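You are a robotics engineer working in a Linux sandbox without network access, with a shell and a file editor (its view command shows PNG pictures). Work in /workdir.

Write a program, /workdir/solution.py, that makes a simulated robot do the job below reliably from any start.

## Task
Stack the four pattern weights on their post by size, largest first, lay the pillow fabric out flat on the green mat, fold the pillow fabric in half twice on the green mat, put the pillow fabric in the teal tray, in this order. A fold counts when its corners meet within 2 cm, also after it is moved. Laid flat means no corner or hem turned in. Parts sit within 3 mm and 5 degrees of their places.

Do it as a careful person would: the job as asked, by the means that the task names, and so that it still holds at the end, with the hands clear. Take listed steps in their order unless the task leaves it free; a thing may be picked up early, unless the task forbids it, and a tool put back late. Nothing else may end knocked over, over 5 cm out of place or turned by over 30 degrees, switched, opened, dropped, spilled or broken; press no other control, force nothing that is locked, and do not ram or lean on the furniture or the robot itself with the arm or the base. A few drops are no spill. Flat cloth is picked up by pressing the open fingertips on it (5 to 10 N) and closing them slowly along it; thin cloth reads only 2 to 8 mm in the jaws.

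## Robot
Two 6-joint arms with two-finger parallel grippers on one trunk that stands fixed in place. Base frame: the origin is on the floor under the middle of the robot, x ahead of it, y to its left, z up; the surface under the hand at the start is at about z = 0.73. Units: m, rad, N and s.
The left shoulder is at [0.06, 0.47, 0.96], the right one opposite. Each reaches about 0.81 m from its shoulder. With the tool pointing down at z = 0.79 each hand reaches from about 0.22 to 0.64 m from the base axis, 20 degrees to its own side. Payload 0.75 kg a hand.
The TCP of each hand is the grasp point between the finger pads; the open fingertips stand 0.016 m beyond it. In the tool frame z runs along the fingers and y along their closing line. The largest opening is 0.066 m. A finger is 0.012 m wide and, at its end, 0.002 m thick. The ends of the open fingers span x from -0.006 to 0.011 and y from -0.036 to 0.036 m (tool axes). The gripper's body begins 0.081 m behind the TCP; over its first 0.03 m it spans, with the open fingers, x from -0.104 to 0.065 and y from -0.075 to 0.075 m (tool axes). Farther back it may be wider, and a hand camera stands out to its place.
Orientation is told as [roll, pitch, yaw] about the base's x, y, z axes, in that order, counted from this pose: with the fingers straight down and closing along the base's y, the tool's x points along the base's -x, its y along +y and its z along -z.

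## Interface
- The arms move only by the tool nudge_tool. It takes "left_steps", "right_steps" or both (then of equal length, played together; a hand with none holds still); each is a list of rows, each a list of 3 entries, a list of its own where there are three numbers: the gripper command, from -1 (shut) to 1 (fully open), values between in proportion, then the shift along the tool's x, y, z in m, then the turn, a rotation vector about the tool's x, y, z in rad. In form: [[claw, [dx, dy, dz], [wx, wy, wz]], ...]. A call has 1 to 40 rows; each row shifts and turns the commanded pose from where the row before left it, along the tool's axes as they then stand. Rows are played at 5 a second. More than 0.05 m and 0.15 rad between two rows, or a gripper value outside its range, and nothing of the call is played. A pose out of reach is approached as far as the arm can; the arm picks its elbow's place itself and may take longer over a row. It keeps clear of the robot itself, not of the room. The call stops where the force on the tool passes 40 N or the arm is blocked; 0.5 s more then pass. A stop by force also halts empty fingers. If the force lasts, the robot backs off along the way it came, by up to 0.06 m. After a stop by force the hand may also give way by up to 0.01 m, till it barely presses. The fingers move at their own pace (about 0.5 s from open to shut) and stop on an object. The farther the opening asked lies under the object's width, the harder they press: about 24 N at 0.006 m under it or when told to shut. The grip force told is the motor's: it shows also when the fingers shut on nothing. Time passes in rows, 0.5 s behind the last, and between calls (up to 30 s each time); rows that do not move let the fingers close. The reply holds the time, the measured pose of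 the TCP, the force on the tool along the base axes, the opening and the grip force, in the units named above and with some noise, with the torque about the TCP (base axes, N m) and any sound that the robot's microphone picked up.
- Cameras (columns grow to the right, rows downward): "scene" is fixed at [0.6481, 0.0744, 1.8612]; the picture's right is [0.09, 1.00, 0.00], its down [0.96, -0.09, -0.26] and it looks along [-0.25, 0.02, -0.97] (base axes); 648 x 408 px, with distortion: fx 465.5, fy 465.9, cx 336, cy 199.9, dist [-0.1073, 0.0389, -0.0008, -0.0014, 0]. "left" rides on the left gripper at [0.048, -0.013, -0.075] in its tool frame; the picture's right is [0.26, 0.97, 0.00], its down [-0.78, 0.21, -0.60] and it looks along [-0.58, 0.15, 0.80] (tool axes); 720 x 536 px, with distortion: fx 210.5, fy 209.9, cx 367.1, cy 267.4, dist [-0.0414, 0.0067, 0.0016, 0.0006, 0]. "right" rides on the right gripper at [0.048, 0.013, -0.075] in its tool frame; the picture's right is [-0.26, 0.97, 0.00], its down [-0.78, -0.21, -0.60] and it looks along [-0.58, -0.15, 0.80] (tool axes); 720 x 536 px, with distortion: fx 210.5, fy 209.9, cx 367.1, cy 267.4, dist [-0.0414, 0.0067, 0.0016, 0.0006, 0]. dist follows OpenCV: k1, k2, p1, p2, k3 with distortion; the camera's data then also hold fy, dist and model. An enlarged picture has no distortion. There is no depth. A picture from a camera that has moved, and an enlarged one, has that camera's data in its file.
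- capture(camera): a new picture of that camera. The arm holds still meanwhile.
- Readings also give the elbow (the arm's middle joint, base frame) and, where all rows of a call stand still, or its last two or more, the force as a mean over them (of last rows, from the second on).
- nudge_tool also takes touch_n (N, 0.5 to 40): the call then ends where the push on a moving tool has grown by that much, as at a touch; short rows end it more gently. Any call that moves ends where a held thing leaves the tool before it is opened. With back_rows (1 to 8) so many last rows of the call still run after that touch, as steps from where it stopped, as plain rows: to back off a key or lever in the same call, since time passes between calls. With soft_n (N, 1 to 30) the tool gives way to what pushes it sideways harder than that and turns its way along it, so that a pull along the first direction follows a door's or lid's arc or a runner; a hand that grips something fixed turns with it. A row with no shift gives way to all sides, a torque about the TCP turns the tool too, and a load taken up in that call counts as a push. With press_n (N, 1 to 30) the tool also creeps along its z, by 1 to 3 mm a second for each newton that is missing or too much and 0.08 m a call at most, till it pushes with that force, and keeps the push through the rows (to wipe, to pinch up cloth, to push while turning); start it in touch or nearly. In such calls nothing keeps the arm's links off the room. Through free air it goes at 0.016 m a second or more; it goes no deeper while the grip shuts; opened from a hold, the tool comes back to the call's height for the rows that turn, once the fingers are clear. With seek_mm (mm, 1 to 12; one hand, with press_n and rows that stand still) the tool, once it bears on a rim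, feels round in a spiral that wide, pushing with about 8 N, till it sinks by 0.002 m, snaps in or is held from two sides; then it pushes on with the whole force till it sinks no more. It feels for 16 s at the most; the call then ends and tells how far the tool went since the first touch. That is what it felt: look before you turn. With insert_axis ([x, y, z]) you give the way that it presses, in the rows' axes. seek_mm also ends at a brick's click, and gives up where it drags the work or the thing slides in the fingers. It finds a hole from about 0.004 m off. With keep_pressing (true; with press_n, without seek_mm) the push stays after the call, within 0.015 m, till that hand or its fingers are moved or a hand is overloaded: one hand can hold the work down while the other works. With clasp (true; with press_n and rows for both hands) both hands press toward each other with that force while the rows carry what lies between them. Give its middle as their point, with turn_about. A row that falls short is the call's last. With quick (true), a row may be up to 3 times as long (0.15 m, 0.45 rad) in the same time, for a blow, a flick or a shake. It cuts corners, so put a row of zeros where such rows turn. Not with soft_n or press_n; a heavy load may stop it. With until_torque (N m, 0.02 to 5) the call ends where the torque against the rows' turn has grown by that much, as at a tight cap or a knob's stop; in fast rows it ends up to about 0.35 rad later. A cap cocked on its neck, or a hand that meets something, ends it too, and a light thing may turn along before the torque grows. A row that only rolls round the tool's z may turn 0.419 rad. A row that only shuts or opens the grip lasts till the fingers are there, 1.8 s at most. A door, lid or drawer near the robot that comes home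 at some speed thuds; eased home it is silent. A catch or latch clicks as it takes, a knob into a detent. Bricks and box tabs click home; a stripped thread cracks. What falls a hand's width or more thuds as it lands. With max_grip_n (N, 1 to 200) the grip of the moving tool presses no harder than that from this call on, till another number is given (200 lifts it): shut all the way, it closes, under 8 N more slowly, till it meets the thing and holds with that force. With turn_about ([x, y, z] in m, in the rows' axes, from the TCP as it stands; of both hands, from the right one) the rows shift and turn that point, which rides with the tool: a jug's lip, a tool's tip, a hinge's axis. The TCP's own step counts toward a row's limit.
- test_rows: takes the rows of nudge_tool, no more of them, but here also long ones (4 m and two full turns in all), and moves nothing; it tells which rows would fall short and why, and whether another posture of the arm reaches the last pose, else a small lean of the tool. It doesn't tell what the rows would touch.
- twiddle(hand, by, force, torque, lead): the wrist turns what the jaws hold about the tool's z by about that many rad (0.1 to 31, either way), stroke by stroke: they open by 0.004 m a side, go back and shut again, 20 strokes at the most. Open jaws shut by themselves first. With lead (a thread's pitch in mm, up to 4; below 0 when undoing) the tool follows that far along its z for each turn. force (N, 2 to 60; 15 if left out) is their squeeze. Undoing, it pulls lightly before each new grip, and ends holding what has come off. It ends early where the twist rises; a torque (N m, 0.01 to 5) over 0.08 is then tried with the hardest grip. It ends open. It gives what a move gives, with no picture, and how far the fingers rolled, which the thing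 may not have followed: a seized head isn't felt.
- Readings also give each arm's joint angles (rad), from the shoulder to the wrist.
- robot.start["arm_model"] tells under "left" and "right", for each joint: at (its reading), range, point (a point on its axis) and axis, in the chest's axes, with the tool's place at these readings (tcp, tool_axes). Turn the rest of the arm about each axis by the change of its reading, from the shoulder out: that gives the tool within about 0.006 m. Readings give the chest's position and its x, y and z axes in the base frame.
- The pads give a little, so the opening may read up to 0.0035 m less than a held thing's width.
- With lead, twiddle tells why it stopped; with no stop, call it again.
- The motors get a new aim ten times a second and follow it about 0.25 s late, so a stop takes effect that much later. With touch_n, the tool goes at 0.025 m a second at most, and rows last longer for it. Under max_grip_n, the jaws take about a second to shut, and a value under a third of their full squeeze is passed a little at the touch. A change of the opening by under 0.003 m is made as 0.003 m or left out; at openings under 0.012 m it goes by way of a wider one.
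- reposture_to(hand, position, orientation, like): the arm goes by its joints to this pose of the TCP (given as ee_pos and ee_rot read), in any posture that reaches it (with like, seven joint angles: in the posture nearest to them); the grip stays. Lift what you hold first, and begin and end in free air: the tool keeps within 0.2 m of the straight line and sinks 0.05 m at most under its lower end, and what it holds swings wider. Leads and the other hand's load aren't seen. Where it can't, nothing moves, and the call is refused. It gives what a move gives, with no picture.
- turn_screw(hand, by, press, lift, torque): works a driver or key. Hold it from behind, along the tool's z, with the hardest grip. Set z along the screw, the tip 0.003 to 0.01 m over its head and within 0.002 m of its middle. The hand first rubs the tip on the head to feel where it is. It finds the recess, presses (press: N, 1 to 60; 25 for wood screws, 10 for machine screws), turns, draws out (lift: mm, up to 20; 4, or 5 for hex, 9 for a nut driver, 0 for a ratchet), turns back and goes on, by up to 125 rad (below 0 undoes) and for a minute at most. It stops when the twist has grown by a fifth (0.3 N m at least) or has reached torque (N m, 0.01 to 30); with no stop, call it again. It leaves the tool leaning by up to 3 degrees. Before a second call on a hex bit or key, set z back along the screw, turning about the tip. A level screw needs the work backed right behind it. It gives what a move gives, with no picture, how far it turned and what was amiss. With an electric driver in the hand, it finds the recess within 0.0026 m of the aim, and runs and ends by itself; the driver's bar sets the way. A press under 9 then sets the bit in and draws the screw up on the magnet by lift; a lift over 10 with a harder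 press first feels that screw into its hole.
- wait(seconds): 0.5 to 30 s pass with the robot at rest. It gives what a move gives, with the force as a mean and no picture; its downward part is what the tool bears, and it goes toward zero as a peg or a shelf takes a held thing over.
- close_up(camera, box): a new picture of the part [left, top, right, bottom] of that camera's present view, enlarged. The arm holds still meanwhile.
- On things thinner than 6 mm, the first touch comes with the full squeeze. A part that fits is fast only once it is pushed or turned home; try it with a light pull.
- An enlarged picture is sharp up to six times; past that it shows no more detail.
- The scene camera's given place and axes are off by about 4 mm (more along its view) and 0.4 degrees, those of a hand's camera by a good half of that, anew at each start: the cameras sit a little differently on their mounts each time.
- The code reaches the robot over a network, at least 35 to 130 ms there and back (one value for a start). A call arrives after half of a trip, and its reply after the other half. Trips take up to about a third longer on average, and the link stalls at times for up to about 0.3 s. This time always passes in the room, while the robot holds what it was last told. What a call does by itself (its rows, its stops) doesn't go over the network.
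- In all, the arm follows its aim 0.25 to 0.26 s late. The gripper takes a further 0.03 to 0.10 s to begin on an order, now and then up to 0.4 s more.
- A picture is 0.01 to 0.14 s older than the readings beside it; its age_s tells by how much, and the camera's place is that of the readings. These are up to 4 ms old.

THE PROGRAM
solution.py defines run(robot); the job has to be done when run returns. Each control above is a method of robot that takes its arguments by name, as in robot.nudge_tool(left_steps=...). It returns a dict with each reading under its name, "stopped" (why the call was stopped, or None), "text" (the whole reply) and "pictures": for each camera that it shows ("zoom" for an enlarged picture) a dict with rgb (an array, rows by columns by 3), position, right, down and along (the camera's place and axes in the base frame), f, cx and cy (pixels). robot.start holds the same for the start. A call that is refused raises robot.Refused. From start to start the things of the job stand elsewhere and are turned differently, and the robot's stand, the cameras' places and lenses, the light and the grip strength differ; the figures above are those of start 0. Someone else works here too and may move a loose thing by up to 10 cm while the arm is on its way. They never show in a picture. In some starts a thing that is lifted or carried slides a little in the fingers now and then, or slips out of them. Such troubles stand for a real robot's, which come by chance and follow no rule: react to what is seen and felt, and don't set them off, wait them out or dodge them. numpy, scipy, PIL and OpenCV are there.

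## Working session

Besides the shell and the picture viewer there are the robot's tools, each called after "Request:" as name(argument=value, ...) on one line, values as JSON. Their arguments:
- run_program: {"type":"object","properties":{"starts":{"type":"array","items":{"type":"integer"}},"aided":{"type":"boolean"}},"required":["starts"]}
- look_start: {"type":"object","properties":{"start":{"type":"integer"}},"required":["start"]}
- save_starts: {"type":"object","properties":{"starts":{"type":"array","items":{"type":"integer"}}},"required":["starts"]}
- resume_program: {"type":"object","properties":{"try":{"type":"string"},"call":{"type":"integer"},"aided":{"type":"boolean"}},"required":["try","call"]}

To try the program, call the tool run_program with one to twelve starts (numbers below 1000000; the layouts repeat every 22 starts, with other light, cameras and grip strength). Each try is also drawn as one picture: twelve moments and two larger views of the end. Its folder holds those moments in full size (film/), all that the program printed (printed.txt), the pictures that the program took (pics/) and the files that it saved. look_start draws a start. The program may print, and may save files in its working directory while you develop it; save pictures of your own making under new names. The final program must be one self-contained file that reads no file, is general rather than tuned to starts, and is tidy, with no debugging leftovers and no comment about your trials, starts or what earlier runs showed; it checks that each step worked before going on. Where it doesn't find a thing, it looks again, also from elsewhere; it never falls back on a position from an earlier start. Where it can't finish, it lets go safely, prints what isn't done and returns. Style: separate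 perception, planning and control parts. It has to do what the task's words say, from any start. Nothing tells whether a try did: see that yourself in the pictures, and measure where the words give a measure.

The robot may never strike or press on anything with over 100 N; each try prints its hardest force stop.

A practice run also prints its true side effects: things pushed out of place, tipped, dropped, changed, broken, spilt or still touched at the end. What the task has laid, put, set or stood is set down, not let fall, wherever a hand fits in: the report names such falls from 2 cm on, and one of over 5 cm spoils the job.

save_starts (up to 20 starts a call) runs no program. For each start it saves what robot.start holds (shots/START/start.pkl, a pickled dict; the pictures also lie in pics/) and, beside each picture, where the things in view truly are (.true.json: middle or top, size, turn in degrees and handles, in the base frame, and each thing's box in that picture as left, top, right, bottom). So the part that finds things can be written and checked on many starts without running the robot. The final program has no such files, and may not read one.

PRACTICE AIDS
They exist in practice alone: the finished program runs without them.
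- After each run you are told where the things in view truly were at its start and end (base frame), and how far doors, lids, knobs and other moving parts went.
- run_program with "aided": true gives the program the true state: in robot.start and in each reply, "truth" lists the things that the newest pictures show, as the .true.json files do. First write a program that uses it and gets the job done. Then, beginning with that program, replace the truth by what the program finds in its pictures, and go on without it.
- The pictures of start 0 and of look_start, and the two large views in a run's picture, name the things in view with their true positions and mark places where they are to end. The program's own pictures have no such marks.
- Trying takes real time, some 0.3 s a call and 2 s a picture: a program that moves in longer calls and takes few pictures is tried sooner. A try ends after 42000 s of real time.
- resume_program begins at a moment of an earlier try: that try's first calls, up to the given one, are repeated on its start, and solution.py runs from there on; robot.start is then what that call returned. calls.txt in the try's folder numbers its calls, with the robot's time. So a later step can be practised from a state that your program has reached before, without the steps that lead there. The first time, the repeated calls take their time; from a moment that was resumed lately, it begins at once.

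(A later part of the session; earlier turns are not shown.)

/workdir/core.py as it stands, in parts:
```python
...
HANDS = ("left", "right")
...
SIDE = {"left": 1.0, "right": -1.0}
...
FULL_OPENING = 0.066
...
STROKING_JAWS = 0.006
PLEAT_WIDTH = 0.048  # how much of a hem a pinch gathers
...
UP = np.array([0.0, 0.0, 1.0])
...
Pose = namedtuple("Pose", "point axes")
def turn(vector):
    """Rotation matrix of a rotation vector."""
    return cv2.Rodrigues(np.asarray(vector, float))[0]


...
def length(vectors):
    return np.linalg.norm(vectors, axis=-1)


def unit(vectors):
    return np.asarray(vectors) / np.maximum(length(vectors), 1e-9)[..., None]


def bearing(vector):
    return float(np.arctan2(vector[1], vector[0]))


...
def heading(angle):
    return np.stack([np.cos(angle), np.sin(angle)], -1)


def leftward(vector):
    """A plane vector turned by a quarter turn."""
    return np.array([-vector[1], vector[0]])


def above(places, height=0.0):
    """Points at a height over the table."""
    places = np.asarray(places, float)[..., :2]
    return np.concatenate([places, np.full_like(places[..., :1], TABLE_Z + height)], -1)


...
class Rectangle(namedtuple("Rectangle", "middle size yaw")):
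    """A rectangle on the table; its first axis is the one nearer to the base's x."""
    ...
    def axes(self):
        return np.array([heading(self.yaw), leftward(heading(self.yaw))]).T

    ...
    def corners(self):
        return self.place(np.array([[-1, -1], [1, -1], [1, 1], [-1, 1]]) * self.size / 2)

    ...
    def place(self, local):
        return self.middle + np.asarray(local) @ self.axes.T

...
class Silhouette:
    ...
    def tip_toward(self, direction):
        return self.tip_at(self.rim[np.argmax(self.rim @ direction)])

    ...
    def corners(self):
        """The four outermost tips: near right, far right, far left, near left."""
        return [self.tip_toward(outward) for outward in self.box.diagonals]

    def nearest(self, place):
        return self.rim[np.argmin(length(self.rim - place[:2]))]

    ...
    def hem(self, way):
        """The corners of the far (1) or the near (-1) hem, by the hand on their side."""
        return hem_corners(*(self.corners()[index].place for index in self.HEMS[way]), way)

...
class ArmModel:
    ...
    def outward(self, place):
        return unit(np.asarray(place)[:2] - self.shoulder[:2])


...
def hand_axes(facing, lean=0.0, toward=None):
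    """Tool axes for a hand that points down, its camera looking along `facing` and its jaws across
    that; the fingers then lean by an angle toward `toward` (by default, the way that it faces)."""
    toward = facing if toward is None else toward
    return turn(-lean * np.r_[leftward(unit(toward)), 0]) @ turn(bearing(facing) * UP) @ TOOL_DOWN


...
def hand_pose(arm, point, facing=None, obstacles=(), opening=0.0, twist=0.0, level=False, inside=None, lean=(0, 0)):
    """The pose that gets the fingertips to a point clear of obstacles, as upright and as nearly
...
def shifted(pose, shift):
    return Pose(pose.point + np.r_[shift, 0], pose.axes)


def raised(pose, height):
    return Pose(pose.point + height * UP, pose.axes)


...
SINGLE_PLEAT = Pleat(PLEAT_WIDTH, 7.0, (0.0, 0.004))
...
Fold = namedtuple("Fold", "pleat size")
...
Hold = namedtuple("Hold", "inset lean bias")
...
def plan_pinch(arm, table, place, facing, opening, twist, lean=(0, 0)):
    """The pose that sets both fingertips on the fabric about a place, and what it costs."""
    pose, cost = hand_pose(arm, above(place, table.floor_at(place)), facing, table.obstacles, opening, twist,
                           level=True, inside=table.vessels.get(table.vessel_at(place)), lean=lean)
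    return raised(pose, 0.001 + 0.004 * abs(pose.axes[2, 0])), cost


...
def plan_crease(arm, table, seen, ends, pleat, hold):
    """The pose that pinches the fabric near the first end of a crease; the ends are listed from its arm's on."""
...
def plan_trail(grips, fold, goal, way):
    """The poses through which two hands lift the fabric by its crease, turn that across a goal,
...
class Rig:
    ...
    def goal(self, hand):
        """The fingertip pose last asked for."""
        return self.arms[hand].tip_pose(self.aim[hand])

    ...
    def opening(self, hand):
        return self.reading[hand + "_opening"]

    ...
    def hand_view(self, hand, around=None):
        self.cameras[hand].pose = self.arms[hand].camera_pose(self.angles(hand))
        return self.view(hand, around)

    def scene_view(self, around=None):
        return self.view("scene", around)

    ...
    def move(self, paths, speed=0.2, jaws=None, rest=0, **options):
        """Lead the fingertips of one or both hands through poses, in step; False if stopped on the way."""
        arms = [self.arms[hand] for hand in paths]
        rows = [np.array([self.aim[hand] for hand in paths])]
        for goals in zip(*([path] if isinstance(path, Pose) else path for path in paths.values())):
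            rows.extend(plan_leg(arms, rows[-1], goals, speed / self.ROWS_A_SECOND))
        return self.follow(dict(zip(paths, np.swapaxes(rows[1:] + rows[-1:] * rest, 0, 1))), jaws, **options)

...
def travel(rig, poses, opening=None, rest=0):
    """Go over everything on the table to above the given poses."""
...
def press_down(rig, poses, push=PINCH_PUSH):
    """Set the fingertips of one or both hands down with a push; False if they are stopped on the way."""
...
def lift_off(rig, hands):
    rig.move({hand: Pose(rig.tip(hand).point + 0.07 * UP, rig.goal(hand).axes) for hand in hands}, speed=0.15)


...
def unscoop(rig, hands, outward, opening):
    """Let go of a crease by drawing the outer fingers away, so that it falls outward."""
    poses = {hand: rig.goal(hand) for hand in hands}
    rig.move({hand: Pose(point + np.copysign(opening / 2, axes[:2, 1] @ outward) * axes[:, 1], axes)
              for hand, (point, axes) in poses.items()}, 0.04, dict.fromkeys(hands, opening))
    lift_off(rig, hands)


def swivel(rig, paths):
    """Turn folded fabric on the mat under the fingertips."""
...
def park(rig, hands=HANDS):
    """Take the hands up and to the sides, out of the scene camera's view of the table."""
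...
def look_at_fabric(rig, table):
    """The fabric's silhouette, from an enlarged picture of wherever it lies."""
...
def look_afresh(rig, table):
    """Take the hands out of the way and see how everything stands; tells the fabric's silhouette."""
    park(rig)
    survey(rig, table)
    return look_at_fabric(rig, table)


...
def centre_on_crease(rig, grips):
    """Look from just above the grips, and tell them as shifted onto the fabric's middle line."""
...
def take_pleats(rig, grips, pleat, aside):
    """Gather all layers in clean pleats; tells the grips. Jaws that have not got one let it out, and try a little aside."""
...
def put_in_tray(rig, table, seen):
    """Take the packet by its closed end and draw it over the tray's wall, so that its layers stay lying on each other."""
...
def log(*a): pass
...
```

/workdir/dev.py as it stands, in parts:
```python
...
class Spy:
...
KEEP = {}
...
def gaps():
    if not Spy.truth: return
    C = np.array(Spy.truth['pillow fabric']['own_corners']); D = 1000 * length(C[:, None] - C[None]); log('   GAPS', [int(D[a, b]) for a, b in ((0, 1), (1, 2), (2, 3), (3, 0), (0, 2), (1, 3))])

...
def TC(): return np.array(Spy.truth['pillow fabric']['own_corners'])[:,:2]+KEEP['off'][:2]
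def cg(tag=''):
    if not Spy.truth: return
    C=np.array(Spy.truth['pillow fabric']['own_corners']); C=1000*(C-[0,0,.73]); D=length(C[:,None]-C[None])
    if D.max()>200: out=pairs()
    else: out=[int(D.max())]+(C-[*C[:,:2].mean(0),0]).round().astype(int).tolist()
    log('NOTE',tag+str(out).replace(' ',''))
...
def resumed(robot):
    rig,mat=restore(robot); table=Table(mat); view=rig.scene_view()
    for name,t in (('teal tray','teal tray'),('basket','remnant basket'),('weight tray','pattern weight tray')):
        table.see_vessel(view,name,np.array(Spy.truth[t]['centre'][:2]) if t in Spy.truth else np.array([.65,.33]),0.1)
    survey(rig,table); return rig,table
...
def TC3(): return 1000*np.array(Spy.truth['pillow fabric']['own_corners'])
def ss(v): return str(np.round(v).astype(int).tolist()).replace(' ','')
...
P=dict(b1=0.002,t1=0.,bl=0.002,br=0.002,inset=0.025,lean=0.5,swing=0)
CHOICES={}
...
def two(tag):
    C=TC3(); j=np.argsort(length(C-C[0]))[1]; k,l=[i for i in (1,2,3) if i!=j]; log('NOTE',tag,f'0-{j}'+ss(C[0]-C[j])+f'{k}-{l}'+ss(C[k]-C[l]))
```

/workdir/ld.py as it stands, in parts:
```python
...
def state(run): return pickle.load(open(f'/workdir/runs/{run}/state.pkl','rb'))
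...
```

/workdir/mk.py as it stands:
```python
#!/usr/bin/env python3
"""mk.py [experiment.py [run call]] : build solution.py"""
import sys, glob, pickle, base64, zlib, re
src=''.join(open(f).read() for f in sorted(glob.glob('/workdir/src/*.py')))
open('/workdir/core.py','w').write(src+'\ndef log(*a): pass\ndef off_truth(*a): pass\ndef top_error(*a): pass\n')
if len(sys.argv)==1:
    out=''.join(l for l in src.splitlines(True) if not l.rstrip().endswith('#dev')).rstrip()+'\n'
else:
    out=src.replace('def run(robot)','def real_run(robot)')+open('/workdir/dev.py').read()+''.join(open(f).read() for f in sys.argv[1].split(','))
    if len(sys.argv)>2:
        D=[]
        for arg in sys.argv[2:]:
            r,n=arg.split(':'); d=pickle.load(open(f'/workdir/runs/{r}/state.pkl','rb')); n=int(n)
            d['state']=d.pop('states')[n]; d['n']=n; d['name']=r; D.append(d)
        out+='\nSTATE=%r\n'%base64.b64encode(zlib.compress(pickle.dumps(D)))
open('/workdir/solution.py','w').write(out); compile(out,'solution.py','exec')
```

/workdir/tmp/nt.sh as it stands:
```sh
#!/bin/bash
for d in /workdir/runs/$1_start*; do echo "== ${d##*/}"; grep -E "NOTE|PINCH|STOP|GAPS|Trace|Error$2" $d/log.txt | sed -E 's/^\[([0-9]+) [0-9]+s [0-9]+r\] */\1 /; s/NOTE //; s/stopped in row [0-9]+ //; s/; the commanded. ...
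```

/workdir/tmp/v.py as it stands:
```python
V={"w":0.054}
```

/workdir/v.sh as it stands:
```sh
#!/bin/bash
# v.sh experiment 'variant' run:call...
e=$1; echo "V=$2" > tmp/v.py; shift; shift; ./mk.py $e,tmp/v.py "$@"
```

View /workdir/tmp/a.png

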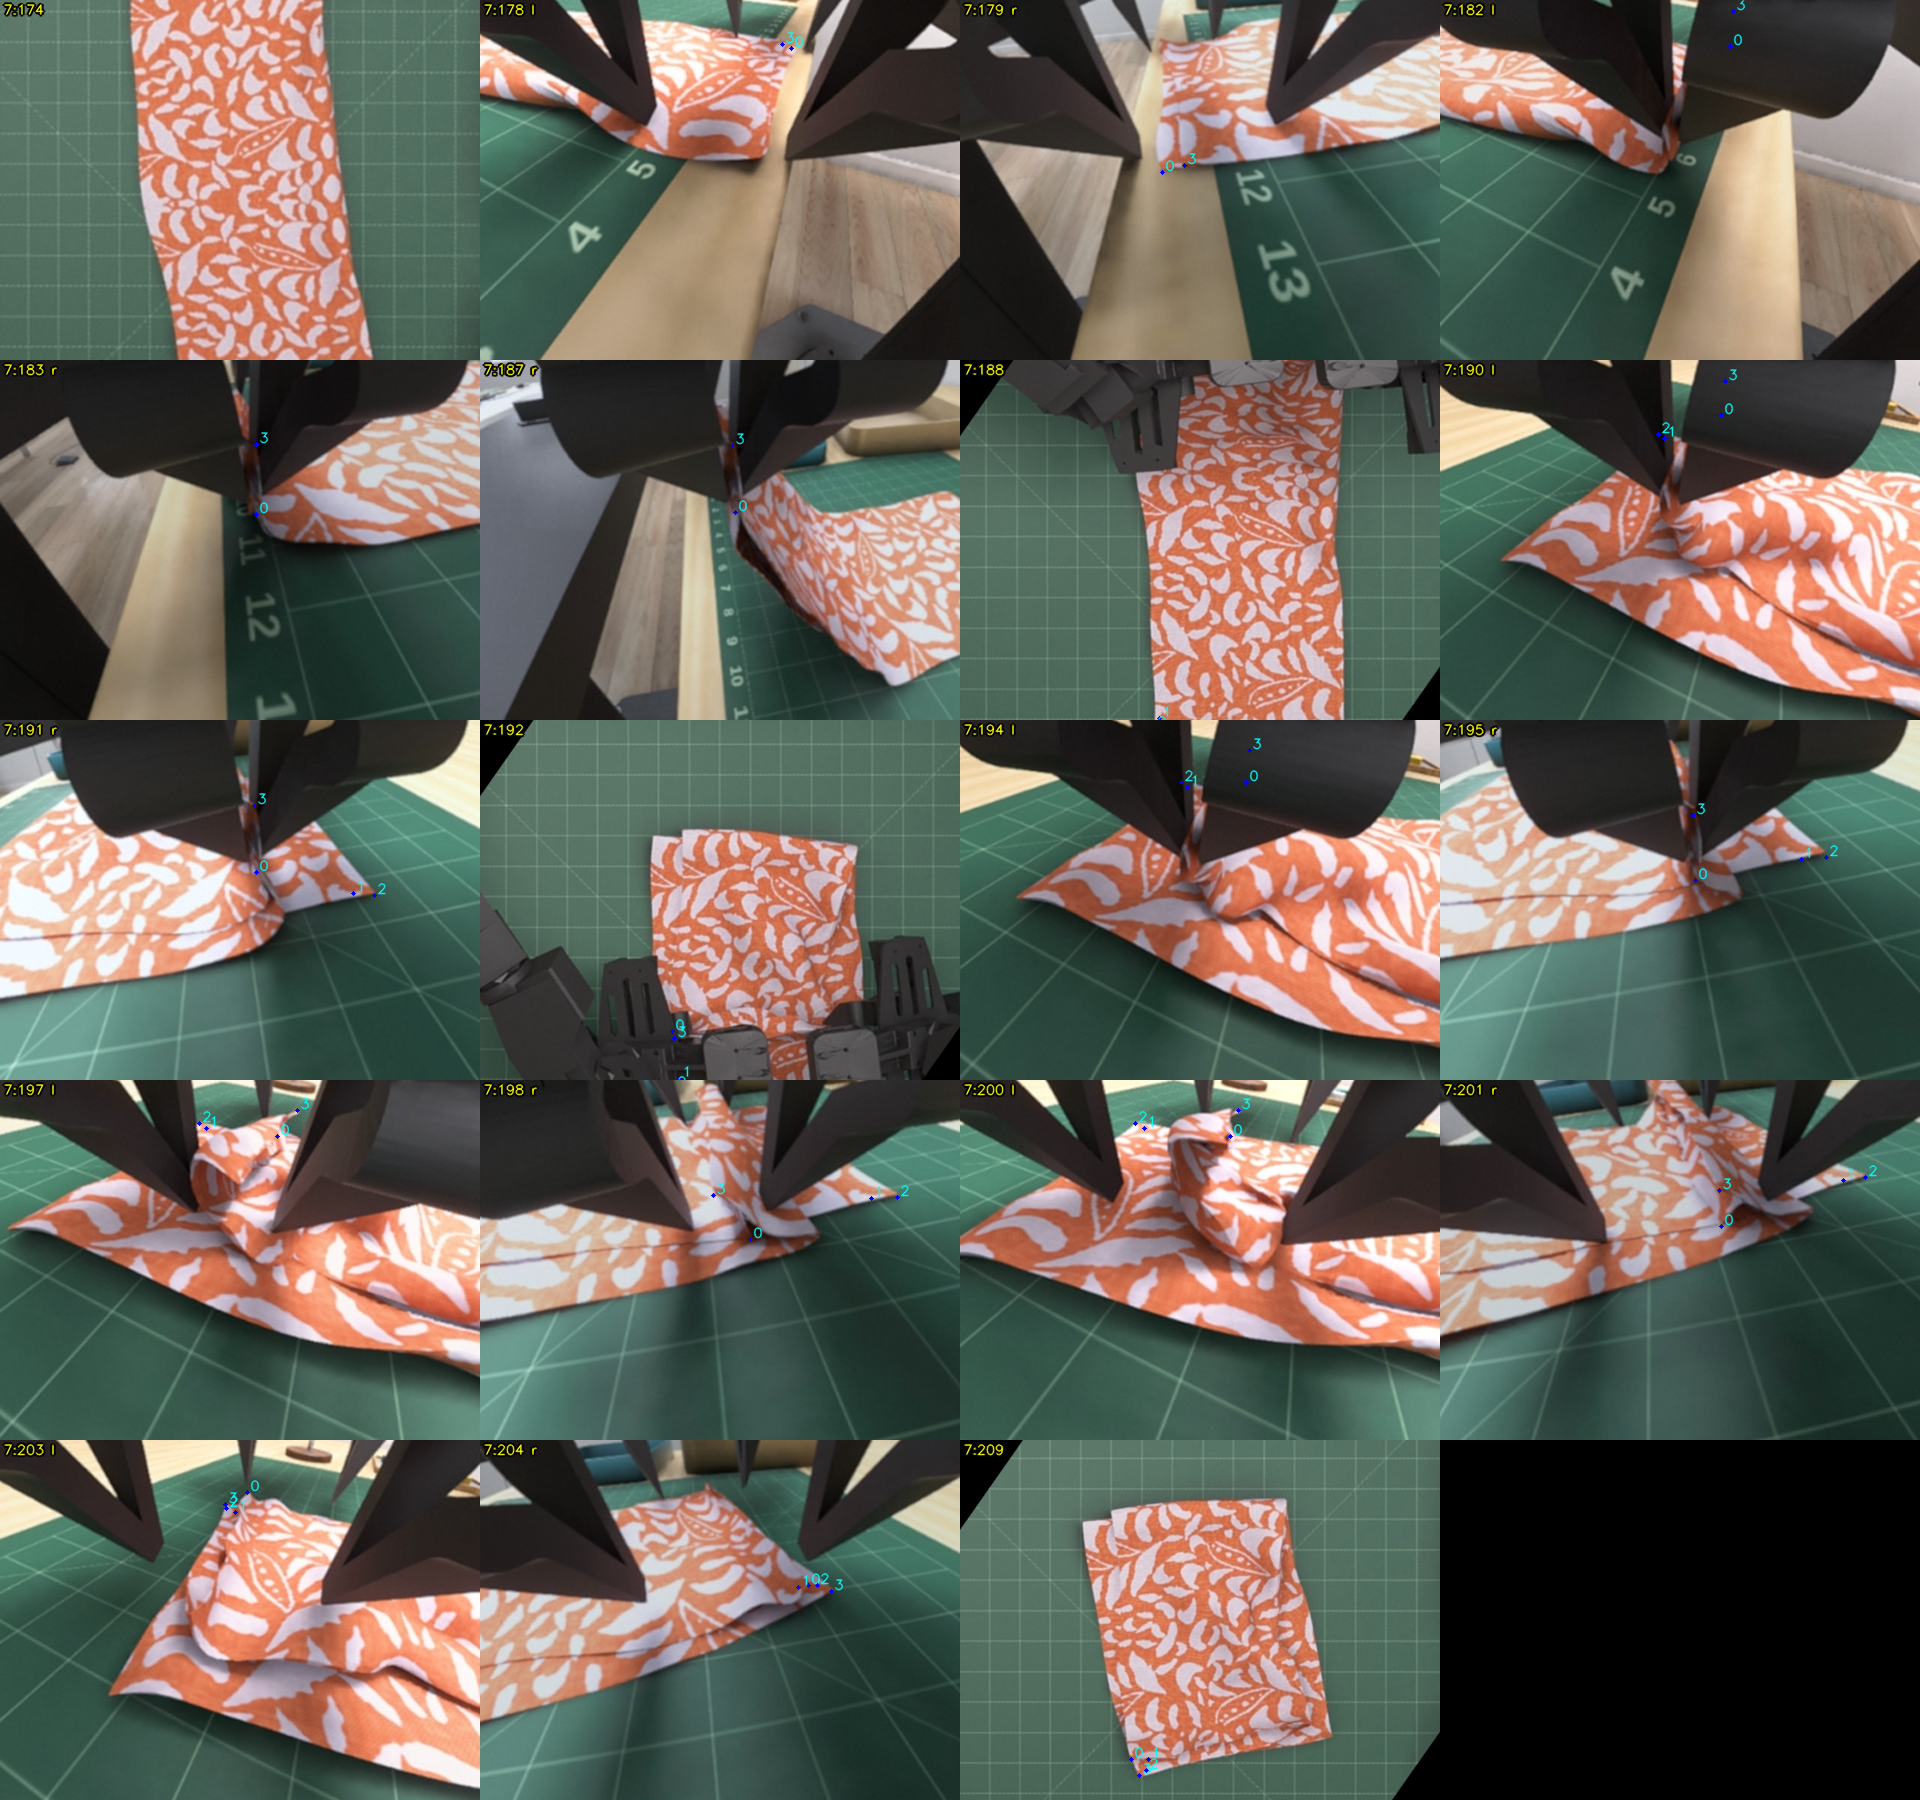

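```bash
cd /workdir; cat > e64.py <<'E'
def shot(rig,tag,hs='',top=False):
    for h in HANDS:
        if h[0] in hs and V.get('pics',1): rig.hand_view(h)
    if top: rig.scene_view(above(np.array([[.27,-.2],[.6,.2]])))
    C=TC3(); log('NOTE',tag,*[ss(C[a]-C[b]) for a,b in KEEP['rel']],*(['o%.1f,%.1f'%tuple(1000*rig.opening(h) for h in HANDS)] if tag in ('U','up') else []))
def first(rig,table,seen):
    gaps(); ends=np.array([c.place for c in seen.corners()])[np.array([(2,3),(0,1)])].mean(1)
    grips={h:plan_crease(rig.arms[h],table,seen,ends[::int(SIDE[h])],SINGLE_PLEAT,Hold(V.get('in',0.03),0.0,0.0)) for h in HANDS}
    F1=Fold(SINGLE_PLEAT,np.array([0.155,0.435])); goal=Rectangle(np.array([0.34,seen.middle[1]]),None,0.0)
    travel(rig,grips,PLEAT_WIDTH); grips=take_pleats(rig,centre_on_crease(rig,grips),SINGLE_PLEAT,np.zeros(2))
    for path in plan_trail(grips,F1,goal,-1): rig.move(path,speed=0.12,rest=2)
    unscoop(rig,HANDS,-goal.axes[:,0],0.03); seen=look_afresh(rig,table); two('F1'); return seen
def turn_strip(rig,table,seen):
    lying=seen.box; paths={h:[] for h in HANDS}; to=np.array([0.49,table.mat.middle[1]/2])
    for share,h in product(np.linspace(0,1,12),HANDS):
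        stage=Rectangle((1-share)*lying.middle+share*to,None,(1-share)*lying.yaw-share*V.get('turn',1.6)); place=stage.place((0.0,SIDE[h]*(0.14+0.003*share)))
        pose,_=hand_pose(rig.arms[h],above(place,0.002),heading(stage.yaw+0.75-0.75*SIDE[h]),table.obstacles,STROKING_JAWS,lean=0.3*rig.arms[h].outward(place)); paths[h].append(raised(pose,0.005*length(pose.axes[2,:2])))
    swivel(rig,paths); seen=look_afresh(rig,table); two('SW'); log('NOTE',ss(1000*seen.box.middle),ss(1000*seen.box.size),round(seen.box.yaw,2)); return seen
def settings():
    Q=dict(w=0.054,out=0.006,tilt=0.05,lean=0.5,inset=(0.018,0.014),push=8.,follow=1,back=0.0,top=0.19,short=0.05,z=0.025,plough=0.06,zp=0.022,grip=(0.002,0.002)); Q.update(V.get('F2',{})); Q.update({k:P[k] for k in Q if k in CHOICES}); return Q
def carry_over(rig,table,seen):
    Q=settings(); C=seen.hem(-1); a=unit(C['left'].place-C['right'].place); u=-leftward(a); w=Q['w']; lean=Q['lean']; I=dict(zip(HANDS,Q['inset'])); T=TC()
    k=np.argsort(T[:,0]); z=TC3()[:,2]; mv=sorted(k[:2],key=lambda i:z[i]); st=sorted(k[2:],key=lambda i:z[i]); KEEP['rel']=[(st[1],st[0]),(mv[1],st[0]),(mv[0],st[0])]
    G={}; AX={h:hand_axes(-SIDE[h]*a,lean) for h in HANDS}
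    for h in HANDS:
        edge=seen.nearest(C[h].place-SIDE[h]*(I[h]+0.004)*a-0.005*u); edge=edge+((C[h].place-edge)@a-SIDE[h]*I[h])*a
        G[h]=Pose(above(edge+(w/2-Q['out'])*u,0.003+0.004*np.sin(lean)),turn(-Q['tilt']*np.r_[a,0])@AX[h])
    travel(rig,G,w); press_down(rig,G,Q['push']); shot(rig,'set','lr')
    rig.move({h:shifted(rig.goal(h),Q['follow']*w/2*u) for h in HANDS},speed=0.016,jaws=dict(zip(HANDS,Q['grip']))); P0={h:G[h].point[:2]+Q['follow']*w/2*u for h in HANDS}
    rig.move({h:Pose(above(P0[h],0.03),AX[h]) for h in HANDS},speed=0.06,rest=1); shot(rig,'U','lr')
    mid=(P0['left']+P0['right'])/2; R={h:0.99*(P0[h]-mid) for h in HANDS}
    rig.move({h:Pose(above(mid+R[h]+Q['back']*u,Q['top']),AX[h]) for h in HANDS},speed=0.1,rest=2); lower=look_at_fabric(rig,table)
    F={h:lower.tip_toward(u+SIDE[h]*a).place for h in HANDS}; a2=unit(F['left']-F['right']); u2=-leftward(a2); S=turn((bearing(a2)-bearing(a))*UP); R={h:S[:2,:2]@R[h] for h in HANDS}
    end=F['right']+I['right']*a2-R['right']-Q['short']*u2; shot(rig,'up')
    rig.move({h:[Pose(above(end+R[h]-d*u2,z),S@AX[h]) for d,z in ((0.06,0.75*Q['top']),(0.005,0.07),(0,0.04))] for h in HANDS},speed=0.08,rest=1); shot(rig,'down','lr')
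    KEEP.update(u=u2,end={h:end+R[h] for h in HANDS})
def release(rig,table,seen):
    Q=settings(); u=KEEP['u']; end=KEEP['end']; z=Q['z']
    for d,z,o,pic in Q.get('rel',[(0,z,0,''),(-0.032,z,0.066,'lr'),(Q['plough']-0.032,Q['zp'],0.066,'lr')]):
        rig.move({h:Pose(above(end[h]+d*u,z),rig.goal(h).axes) for h in HANDS},speed=0.04,jaws=dict.fromkeys(HANDS,o) if o else None)
        if pic: shot(rig,'%d,%d'%(1000*d,1000*z),pic)
    lift_off(rig,HANDS); seen=look_afresh(rig,table); shot(rig,'F2'); cg('END'); return seen
def turn_packet(rig,table,seen):
    lying=seen.box; tray=table.vessels['teal tray'].outline; to=tray.place((0,-0.33)); to[0]=np.clip(to[0],0.36,0.5); to[1]=min(to[1],table.mat.middle[1]+0.13); h='left'; path=[]
    for share in np.linspace(0,1,10):
        stage=Rectangle((1-share)*lying.middle+share*to,None,(1-share)*lying.yaw+share*(tray.yaw-np.pi/2))
        path.append(plan_pinch(rig.arms[h],table,stage.middle,heading(stage.yaw+V.get('pf',0.6)),FULL_OPENING,0.0)[0])
    travel(rig,{h:path[0]},FULL_OPENING); press_down(rig,{h:path[0]},7.0)
    rig.move({h:[Pose(p.point+rig.goal(h).point-path[0].point,p.axes) for p in path[1:]]},speed=0.06); lift_off(rig,[h]); seen=look_afresh(rig,table); cg('TP'); log('NOTE',ss(1000*seen.box.middle),ss(1000*seen.box.size),round(seen.box.yaw,2)); return seen
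def tray_it(rig,table,seen): put_in_tray(rig,table,seen)
STAGES=[first,turn_strip,carry_over,release,turn_packet,tray_it]
def main(robot):
    rig,table=resumed(robot); log('NOTE',str(V).replace("'",'').replace(' ','')); k=V.get('from',KEEP.get('next',0)); seen=None if k==3 else look_at_fabric(rig,table)
    for k in range(k,V.get('to',4)):
        seen=STAGES[k](rig,table,seen); KEEP['next']=k+1; log('NOTE at',Spy.n)
E
./v.sh e64.py "{'to':6}" 069_start7:134
```

```text
(no output)
```

Request:
resume_program(try="069_start7", call=134, aided=true)

```text
start 7: the program ran to its end; ended at 337 s after 88 calls; force stops 1, the hardest at 40 N; side effects: none; picture: runs/113_start7/film.png
truly, at the start (base frame, m): weight post middle [0.573, -0.366, 0.772], turned 131.0 degrees; large pattern weight middle [0.403, -0.447, 0.744], turned -94.0 degrees; medium pattern weight middle [0.324, -0.37, 0.744], turned 111.0 degrees; small pattern weight middle [0.325, -0.443, 0.744], turned 1.0 degrees; tiny pattern weight middle [0.408, -0.371, 0.744], turned -94.0 degrees; pillow fabric middle [0.65, 0.318, 0.753], its own corners [[0.746, 0.395, 0.745], [0.574, 0.422, 0.739], [0.54, 0.251, 0.739], [0.741, 0.222, 0.747]], 27% lying open; green mat top [0.475, -0.025, 0.73], turned 90.0 degrees; fabric tray top [0.394, 0.366, 0.734], turned -94.0 degrees; pattern weight tray middle [0.358, -0.414, 0.736], turned -94.0 degrees; teal tray middle [0.394, 0.366, 0.75], turned -94.0 degrees; remnant basket middle [0.65, 0.315, 0.76], turned -100.0 degrees
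truly, at the end (base frame, m): weight post middle [0.573, -0.366, 0.772], turned 131.0 degrees; large pattern weight middle [0.403, -0.447, 0.744], turned -94.0 degrees; medium pattern weight middle [0.324, -0.37, 0.744], turned 111.0 degrees; small pattern weight middle [0.325, -0.443, 0.744], turned 1.0 degrees; tiny pattern weight middle [0.408, -0.371, 0.744], turned -94.0 degrees; pillow fabric middle [0.391, 0.379, 0.742], its own corners [[0.477, 0.293, 0.754], [0.487, 0.319, 0.739], [0.487, 0.319, 0.761], [0.472, 0.31, 0.753]], 25% lying open; green mat top [0.475, -0.025, 0.73], turned 90.0 degrees; fabric tray top [0.394, 0.366, 0.734], turned -94.0 degrees; pattern weight tray middle [0.358, -0.414, 0.736], turned -94.0 degrees; teal tray middle [0.394, 0.366, 0.75], turned -94.0 degrees
, line 2127, in run
    try: main(spy)
         ~~~~^^^^^
  File "solution.py", line 2267, in main
    seen=STAGES[k](rig,table,seen); KEEP['next']=k+1; log('NOTE at',Spy.n)
  File "solution.py", line 2262, in tray_it
    def tray_it(rig,table,seen): put_in_tray(rig,table,seen)
                                 ~~~~~~~~~~~^^^^^^^^^^^^^^^^
  File "solution.py", line 2029, in put_in_tray
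    seen = check_fold(look_afresh(rig, table), SECOND_FOLD)
  File "solution.py", line 2002, in check_fold
    raise Mishap("the fabric's corners do not meet")
<run_path>.Mishap: the fabric's corners do not meet
```

```bash
cd /workdir; bash tmp/nt.sh 113; R=0.16 python3 tmp/hv.py 113 5 7:150-300
```

```text
== 113_start7
136 {to:6}|138 GAPS [430, 312, 435, 308, 535, 529]|141 axis 0.88 0 -0.04|142 axis 0.79 -1 -0.04|145 STOP (right hand): LT|146 Pl0.0023|146 Pr0.0025|156 F1 0-3[-3,-10,-2]1-2[-2,-11,0]|156 at 156|166 SW 0-3[-8,1,-3]1-2[-11,3,0]|166 [491,-4] [442,177] 0.02|166 at 166|169 STOP None|171 set [11,-3,0] [-422,-7,3] [-430,-6,0]|175 U [11,-3,0] [-384,-9,24] [-384,-15,22] o1.7,2.5|180 up [12,-1,0] [-323,0,185] [-323,-5,183] o1.7,2.5|181 STOP (left hand): the force on the tool passed its limit at 40 N (the readings are from after the stop)|183 down [11,-2,0] [-53,-16,65] [-52,-21,64]|183 at 183|189 -32,25 [11,-5,0] [-59,-4,13] [-75,-10,3]|192 27,22 [12,-1,0] [-21,-11,21] [-49,-25,2]|197 F2 [12,-2,0] [-17,-12,20] [-29,-26,18]|197 END[50,[-20,-16,19],[8,10,1],[20,8,1],[-8,-2,21]]|197 at 197|209 TP[50,[-20,-16,19],[8,10,1],[20,8,1],[-8,-2,21]]|209 [532,-20] [223,174] 0.14|209 at 209|214 Pl0.0047|222 FOLD[31,[-4,-17,24],[6,9,9],[6,9,31],[-9,0,23]]|222 size 47.0 -36.0 0.996|222 Traceback (most recent call last):|    seen=STAGES[k](rig,table,seen); KEEP['next']=k+1; log('at',Spy.n)|
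```

View /workdir/tmp/a.png

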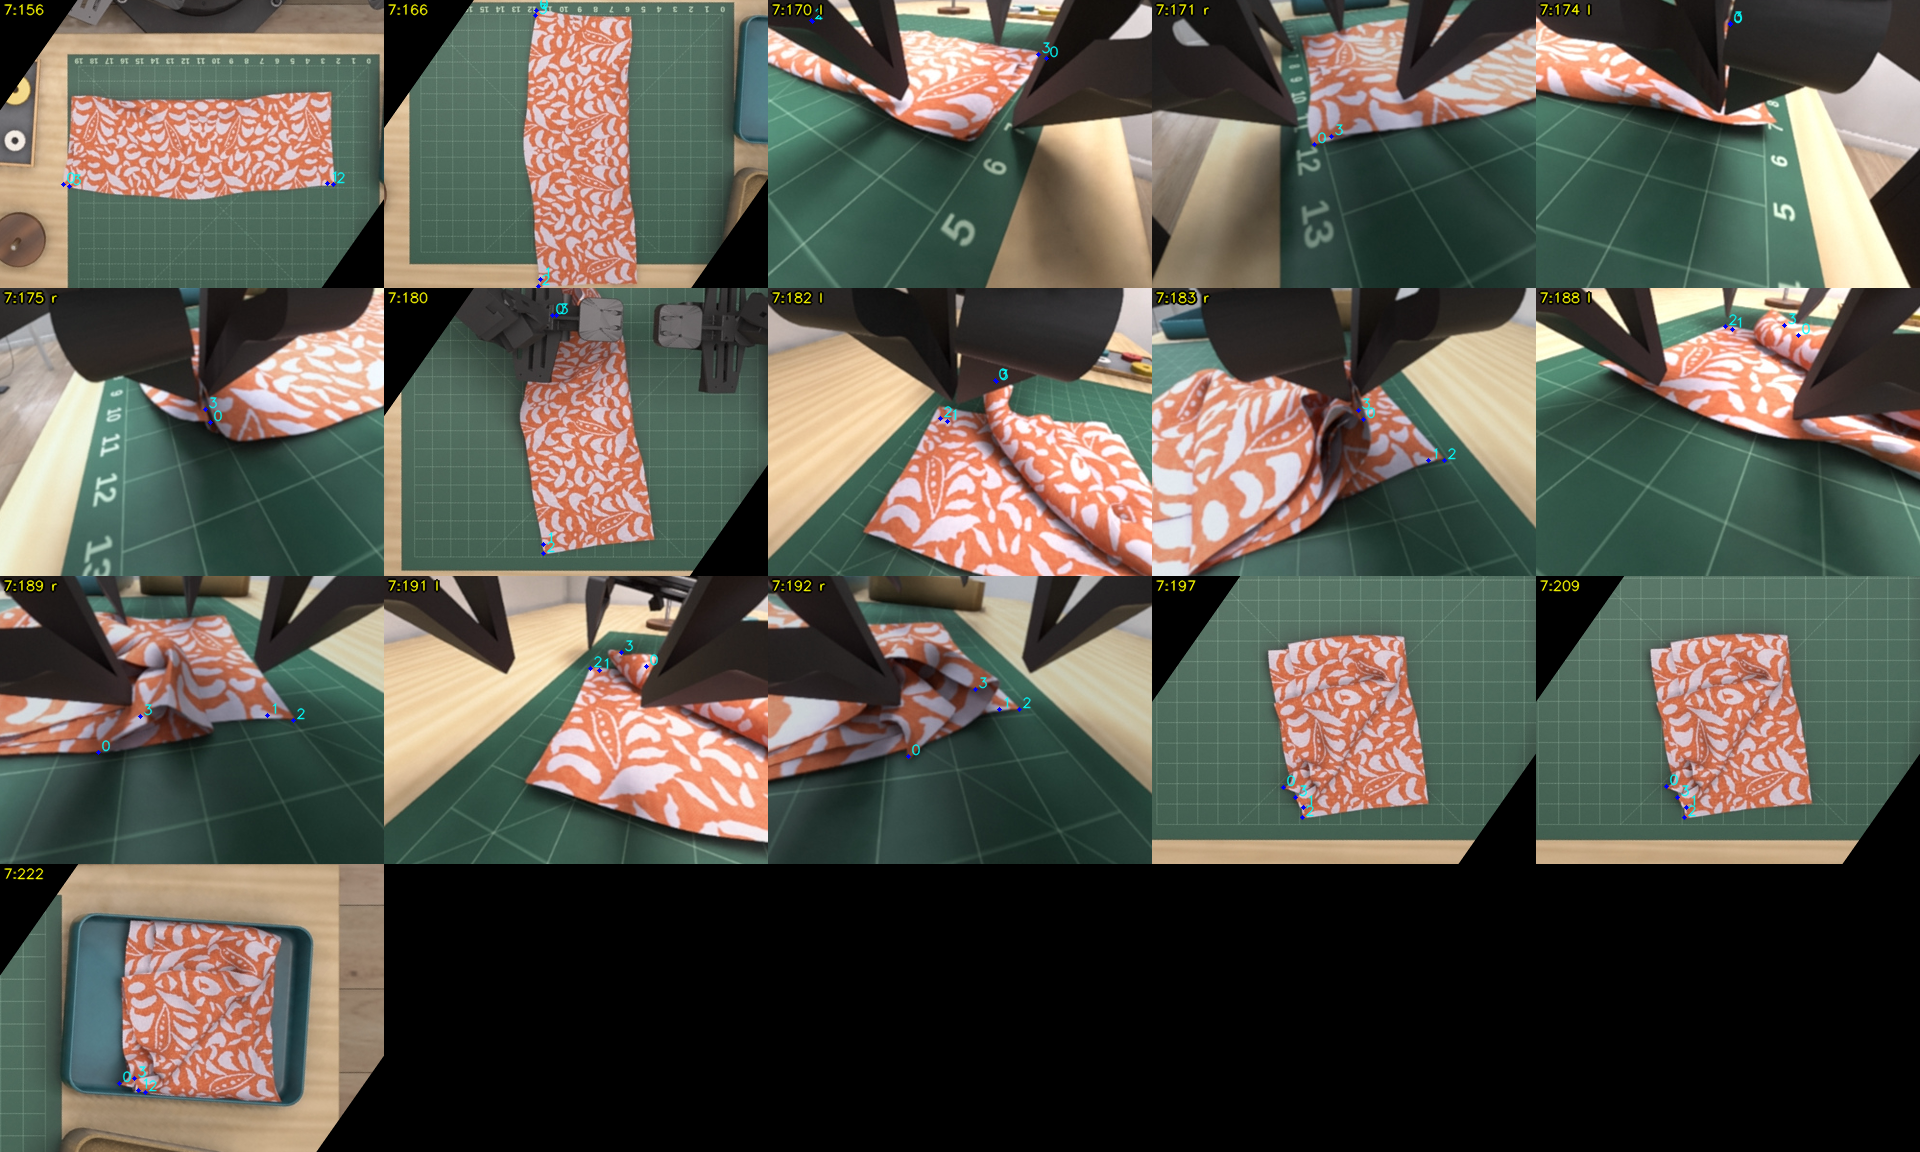

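```bash
cd /workdir; awk '{n=substr($1,2)+0} (n>=167&&n<=170)||(n>=180&&n<=183)||(n>=198&&n<=206)' runs/113_start7/log.txt | grep -v "fabric\|seen" | cut -c1-420; cat src/30_arm.py | sed -n 1,136p
```

```text
[169 249s 175r]    >> nudge_tool ['left hand out of reach, approached as far as the arm can: row 3 (row 3: joint 6 at its end (1 is at the shoulder); short by 0.013 m and 0.07 rad)']
[169 249s 175r] STOP None
[180 263s 222r] NOTE up [12,-1,0] [-323,0,185] [-323,-5,183] o1.7,2.5
[181 268s 242r]    >> nudge_tool ['stopped in row 23 (left hand): the force on the tool passed its limit at 40 N (the readings are from after the stop); the commanded pose is now the measured one']
[181 268s 242r] STOP stopped in row 23 (left hand): the force on the tool passed its limit at 40 N (the readings are from after the stop); the commanded pose is now the measured one
[183 268s 245r] NOTE down [11,-2,0] [-53,-16,65] [-52,-21,64]
[183 268s 245r] NOTE at 183
[200 296s 310r]    left [ 0.5216 -0.0104  0.8066] err [ 1.8 -6.  28.7] [-1.7 -1.5 -0.1] F [-12.0, 13.2, 7.1] o 0.0657 q [ 0.87  1.14  0.5  -0.19  1.12  1.64]
[201 297s 311r]    left [ 0.5255 -0.0066  0.8004] err [ 3.6 -2.2 26.1] [-1.3 -1.6  0.3] F [-11.9, 14.1, 7.1] o 0.0657 q [ 0.83  1.14  0.51 -0.09  1.09  1.56]
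[202 298s 312r]    left [ 0.5212 -0.0066  0.7978] err [ 0.3 -3.2 24.4] [-1.1 -1.  -0. ] F [-17.5, 18.6, 6.8] o 0.0657 q [ 0.83  1.14  0.51 -0.07  1.11  1.54]
[203 299s 312r]    left [ 0.5214 -0.0074  0.8018] err [ 0.9 -4.4 28.7] [-1.5 -1.2 -0.1] F [-23.3, 24.5, 7.3] o 0.0657 q [ 0.83  1.14  0.51 -0.06  1.11  1.54]
# ======================================================================== planning

class ArmModel:
    """One arm's kinematics, both as its motors read and as it truly stands."""

    JOINTS = [0, 1, 3, 4, 5, 6]
    LEAST_ELBOW_BEND = 0.45
    STIFFNESS = np.array([400.0, 400.0, 400.0, 100.0, 100.0, 10.0])  # N m / rad
    # Expected size of each error: joint zeros, sag per lever, base shift and turn, camera shift and turn.
    ERROR_SIZES = np.repeat([0.015, 0.05, 0.02, 0.01, 0.015, 0.002, 0.003], [3, 3, 6, 3, 3, 3, 3])

    def __init__(self, told, chest):
        self.zero = np.array(told["at"])[self.JOINTS]
        self.limits = np.array(told["range"])[self.JOINTS].T + [[0.025], [-0.025]]
        self.limits[0, 2] = self.LEAST_ELBOW_BEND
        self.pivots = chest.point + np.array(told["point"])[self.JOINTS] @ chest.axes.T
        self.spindles = unit(np.array(told["axis"])[self.JOINTS] @ chest.axes.T)
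        self.tool = Pose(chest.point + chest.axes @ told["tcp"],
                         turn(turn_vector(chest.axes @ np.array(told["tool_axes"]).T)))
        self.shoulder = self.pivots[1]
        self.hand_length = length(self.tool.point - self.pivots[4]) + FINGERTIP[2]
        self.errors = np.zeros(len(self.ERROR_SIZES))
        self.mount = None
        self.sightings = []

    def chain(self, angles):
        """The TCP as the motors read it, with each joint's pivot and axis."""
        axes, shift, pivots, spindles = np.eye(3), np.zeros(3), [], []
        for pivot, spindle, angle in zip(self.pivots, self.spindles, angles - self.zero):
            pivots.append(axes @ pivot + shift)
            spindles.append(axes @ spindle)
            axes = axes @ turn(spindle * angle)
            shift = pivots[-1] - axes @ pivot
        return Pose(axes @ self.tool.point + shift, axes @ self.tool.axes), np.array(pivots), np.array(spindles)

    def read_pose(self, angles):
        return self.chain(angles)[0]

    def tip_pose(self, angles, errors=None):
        """The true pose of the point between the fingertips."""
        errors = self.errors if errors is None else errors
        tool, pivots, spindles = self.chain(angles)
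        arms = (tool.point + pivots[4]) / 2 - pivots
        levers = spindles[:, 1] * arms[:, 0] - spindles[:, 0] * arms[:, 1]
        tool = self.read_pose(angles + errors[:6] + errors[6:12] * levers)
        base = turn(errors[15:18])
        tip = tool.point + tool.axes @ FINGERTIP
        return Pose(self.shoulder + errors[12:15] + base @ (tip - self.shoulder), base @ tool.axes)

    def camera_pose(self, angles, errors=None):
        errors = self.errors if errors is None else errors
        tip = self.tip_pose(angles, errors)
        return Pose(tip.point + tip.axes @ (self.mount.point + errors[18:21]),
                    tip.axes @ turn(errors[21:]) @ self.mount.axes)

    def calibrate(self, angles, camera):
        """Add one true pose of the hand's camera, and fit the errors to all poses so far."""
        self.sightings.append((angles, camera))

        def misfit(scaled):
            parts = [scaled]
            for posture, seen in self.sightings:
                model = self.camera_pose(posture, scaled * self.ERROR_SIZES)
                miss = np.r_[(model.point - seen.point) / 3e-4, turn_vector(model.axes @ seen.axes.T) / 1e-3]
                parts.append(miss / (1 + miss @ miss / 25) ** 0.25)
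            return np.concatenate(parts)

        fit = least_squares(misfit, self.errors / self.ERROR_SIZES, method="lm", ftol=1e-4)
        self.errors = fit.x * self.ERROR_SIZES

    def solve(self, goal, seed, forward=None, ease=0.004):
        """Joint angles near the seed that bring the fingertips to a pose, and how far they miss it.

        The ease trades a little of the hand's lean for a quiet forearm where the wrist is straight."""
        forward = forward or self.tip_pose
        angles = np.array(seed, float)
        weights = np.repeat([1.0, 0.1], 3)
        roll = ease * np.eye(6)[3]
        for _ in range(40):
            pose = forward(angles)
            miss = weights * np.r_[goal.point - pose.point, turn_vector(goal.axes @ pose.axes.T)]
            _, pivots, spindles = self.chain(angles)
            slopes = np.vstack([weights[:, None] * np.c_[np.cross(spindles, pose.point - pivots), spindles].T, roll])
            for _ in range(2):
                step = np.linalg.solve(slopes.T @ slopes + 1e-5 * np.eye(6), slopes.T @ np.r_[miss, -roll @ angles])
                slopes[:, np.where(step > 0, angles >= self.limits[1], angles <= self.limits[0])] = 0
            moved = np.clip(angles + step * min(1, 0.4 / max(np.abs(step).max(), 1e-9)), *self.limits)
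            if np.abs(moved - angles).max() < 1e-4:
                break
            angles = moved
        return angles, float(length(miss))

    def pressing(self, pose, seed, push):
        """The pose to aim at, so that the soft joints press the fingertips straight down where they stand."""
        angles = self.solve(pose, seed)[0]
        _, pivots, spindles = self.chain(angles)
        return self.tip_pose(angles - push * np.cross(spindles, pose.point - pivots)[:, 2] / self.STIFFNESS)

    def overreach(self, point, axes):
        """By how much the wrist would have to go beyond its reach."""
        lowest = self.limits[1, 1] - 0.025
        stretched = [(lowest, bend) for bend in np.linspace(1.7, 0.7, 6)] + [(lowest - k / 6, 0.7) for k in range(1, 8)]
        tips = [self.tip_pose(np.array([bearing(self.outward(point)), lift, bend, 0, 0.5, 0])) for lift, bend in stretched]
        farthest = np.array([tip.point - self.hand_length * tip.axes[:, 2] for tip in tips]) - self.shoulder
        wrist = point - self.hand_length * axes[..., 2] - self.shoulder
        return length(wrist[..., :2]) - np.interp(wrist[..., 2], farthest[:, 2], length(farthest[:, :2]))

    def within(self, place, radius):
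        """A place, drawn in toward the shoulder if it lies farther out than a radius."""
        return self.shoulder[:2] + self.outward(place) * min(radius, length(place[:2] - self.shoulder[:2]))

    def outward(self, place):
        return unit(np.asarray(place)[:2] - self.shoulder[:2])


def plan_leg(arms, angles, goals, stride):
    """Rows of joint angles that lead arms straight to their goals, in step.

    The rows lie closer together where the big joints would turn too fast to keep up with each other."""
    legs = [(arm.tip_pose(start), goal) for arm, start, goal in zip(arms, angles, goals)]
    count = max(max(length(end.point - begin.point) / stride, length(turn_vector(begin.axes.T @ end.axes)) / 0.125, 1)
                for begin, end in legs)
    rows = [angles]
    for share in np.linspace(0, 1, int(count + 1.95))[1:]:
        rows.append([arm.solve(blend(*leg, share), seed)[0] for arm, leg, seed in zip(arms, legs, rows[-1])])
    clock = np.r_[0, np.cumsum(np.maximum(np.abs(np.diff(rows, axis=0))[..., :3].max((1, 2)) / 0.14, 1))]
    return interp1d(clock, rows, axis=0)(np.linspace(0, clock[-1], int(clock[-1] + 1.8))[1:])


def hand_axes(facing, lean=0.0, toward=None):
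    """Tool axes for a hand that points down, its camera looking along `facing` and its jaws across
    that; the fingers then lean by an angle toward `toward` (by default, the way that it faces)."""
    toward = facing if toward is None else toward
    return turn(-lean * np.r_[leftward(unit(toward)), 0]) @ turn(bearing(facing) * UP) @ TOOL_DOWN
```

```bash
cd /workdir; python3 - <<'E'
import pickle,numpy as np
np.set_printoptions(precision=2,suppress=True,linewidth=200)
for r,ns in (('113_start7',(167,168,169,172,173,177,181)),('108_start7',(176,177,180,192))):
    S=pickle.load(open(f'runs/{r}/state.pkl','rb'))
    for n in ns:
        d=pickle.loads(S['states'][n]); print(r,n,*[(np.array(d['reading'][h+'_joint angles']),np.array(d['reading'][h+'_ee_pos'])) for h in ('left','right')])
print(S['start']['arm_model']['left']['range'])
E
grep "^\[177" runs/108_start7/log.txt | cut -c1-300
```

```text
113_start7 167 (array([ 1.08,  0.28,  0.  ,  1.97,  3.03, -0.43, -3.03]), array([0.29, 0.07, 0.87])) (array([ 0.93,  0.28,  0.  ,  1.95,  0.45,  0.53, -0.98]), array([ 0.3 , -0.08,  0.87]))
113_start7 168 (array([ 1.06,  0.55,  0.  ,  1.99,  3.05, -0.15, -3.05]), array([0.29, 0.07, 0.76])) (array([ 0.93,  0.56,  0.  ,  1.98,  0.93,  0.29, -1.49]), array([ 0.3 , -0.08,  0.76]))
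113_start7 169 (array([ 1.05,  0.56,  0.  ,  2.01,  2.76, -0.07, -2.98]), array([0.3 , 0.07, 0.75])) (array([ 0.93,  0.57,  0.  ,  1.97,  0.94,  0.28, -1.49]), array([ 0.3 , -0.07,  0.75]))
113_start7 172 (array([ 0.99,  0.61,  0.  ,  1.97,  2.31,  0.07, -2.57]), array([0.32, 0.05, 0.76])) (array([ 0.89,  0.62,  0.  ,  1.89,  0.83,  0.32, -1.42]), array([ 0.33, -0.07,  0.75]))
113_start7 173 (array([ 0.83,  0.6 ,  0.  ,  1.83,  0.92,  0.54, -1.56]), array([0.32, 0.06, 0.78])) (array([ 0.86,  0.58,  0.  ,  1.89,  0.8 ,  0.41, -1.38]), array([ 0.33, -0.07,  0.77]))
113_start7 177 (array([ 0.84,  0.61,  0.  ,  1.82, -2.21, -0.54,  1.57]), array([0.32, 0.06, 0.78])) (array([ 0.86,  0.57,  0.  ,  1.89,  0.79,  0.41, -1.38]), array([ 0.33, -0.07,  0.77]))
113_start7 181 (array([ 0.55,  1.1 ,  0.  ,  0.47, -2.65, -1.24,  2.09]), array([0.58, 0.05, 0.88])) (array([ 0.51,  1.2 ,  0.  ,  0.46,  0.41,  1.22, -1.25]), array([ 0.59, -0.09,  0.81]))
108_start7 176 (array([ 1.06,  0.5 ,  0.  ,  2.08,  1.02,  0.09, -1.36]), array([0.27, 0.07, 0.77])) (array([ 0.98,  0.54,  0.  ,  2.  ,  0.94,  0.34, -1.61]), array([ 0.26, -0.07,  0.76]))
108_start7 177 (array([ 1.06,  0.53,  0.  ,  2.07,  1.02,  0.09, -1.35]), array([0.27, 0.07, 0.76])) (array([ 0.98,  0.58,  0.  ,  1.99,  0.99,  0.33, -1.65]), array([ 0.26, -0.07,  0.75]))
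108_start7 180 (array([ 1.  ,  0.55,  0.  ,  2.01,  0.82,  0.14, -1.23]), array([0.29, 0.07, 0.76])) (array([ 0.95,  0.62,  0.  ,  1.89,  0.88,  0.39, -1.57]), array([ 0.28, -0.05,  0.75]))
108_start7 192 (array([ 0.55,  0.92,  0.  ,  1.1 ,  0.61,  0.79, -1.27]), array([0.55, 0.08, 0.79])) (array([ 0.59,  1.22,  0.  ,  0.52,  0.45,  1.21, -1.23]), array([ 0.54, -0.05,  0.78]))
[[-3.05433, 3.05433], [-1.81514, 1.22173], [0.0, 0.0], [0.03491, 3.10669], [-3.05433, 3.05433], [-1.8326, 2.19911], [-3.05433, 3.05433]]
[177 246s 14r]    >> nudge_tool ["left hand out of reach, approached as far as the arm can: row 3 (row 3: the arm would meet the robot's body; short by 0.004 m and 0.017 rad)"]
[177 246s 14r] STOP None
```

```bash
cd /workdir; cat > e65.py <<'E'
def main(robot):
    rig,table=resumed(robot); h='right'; log('NOTE',str(V).replace("'",'').replace(' ',''))
    for w,push,steps in V['tries']:
        seen=look_at_fabric(rig,table); C=seen.hem(-1); a=unit(C['left'].place-C['right'].place); u=-leftward(a); T=TC(); z=TC3()[:,2]; mv=sorted(np.argsort(T[:,0])[:2],key=lambda i:z[i])
        inset=V.get('inset',0.016); edge=seen.nearest(C[h].place+(inset+0.004)*a-0.005*u); edge=edge+((C[h].place-edge)@a+inset)*a; lean=V.get('lean',0.25); A0=hand_axes(a,lean)
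        inner=above(edge+(w-0.005)*u,0.003+0.004*np.sin(lean))
        def pose(tilt,o,at):
            ax=turn(tilt*np.r_[a,0])@A0; n=ax[:,1]*np.sign(ax[:2,1]@u); return Pose(at-o/2*n,ax)
        def shot(tag):
            rig.hand_view(h); K=TC3()+1000*KEEP['off']-1000*above(edge); log('NOTE',tag,*[ss([K[i,:2]@u,K[i,2]]) for i in mv],'o%.1f'%(1000*rig.opening(h)))
        G={h:pose(-0.05,w,inner)}; travel(rig,G,w); press_down(rig,G,push); d=rig.goal(h).point-G[h].point; shot('set')
        for tilt,o,dz in steps:
            rig.move({h:pose(tilt,o,inner+d*(dz==0)+dz*UP)},speed=0.02,jaws={h:o},rest=1); shot('%g,%d'%(tilt,1000*o))
        rig.move({h:pose(0,0.003,inner+0.004*UP)},speed=0.06); rig.move({h:pose(0,0.05,inner+0.004*UP)},speed=0.06,jaws={h:0.05}); lift_off(rig,[h]); park(rig)
E
./v.sh e65.py "{'tries':[(0.04,6,[(-0.05,0.03,0),(0.25,0.026,0),(0.5,0.02,0),(0.2,0.003,0.002)]),(0.034,6,[(-0.05,0.025,0),(0.3,0.021,0),(0.5,0.015,0),(0.2,0.003,0.002)]),(0.054,6,[(-0.05,0.043,0),(0.25,0.038,0),(0.5,0.028,0),(0.2,0.003,0.002)])]}" 113_start7:166
```

```text
(no output)
```

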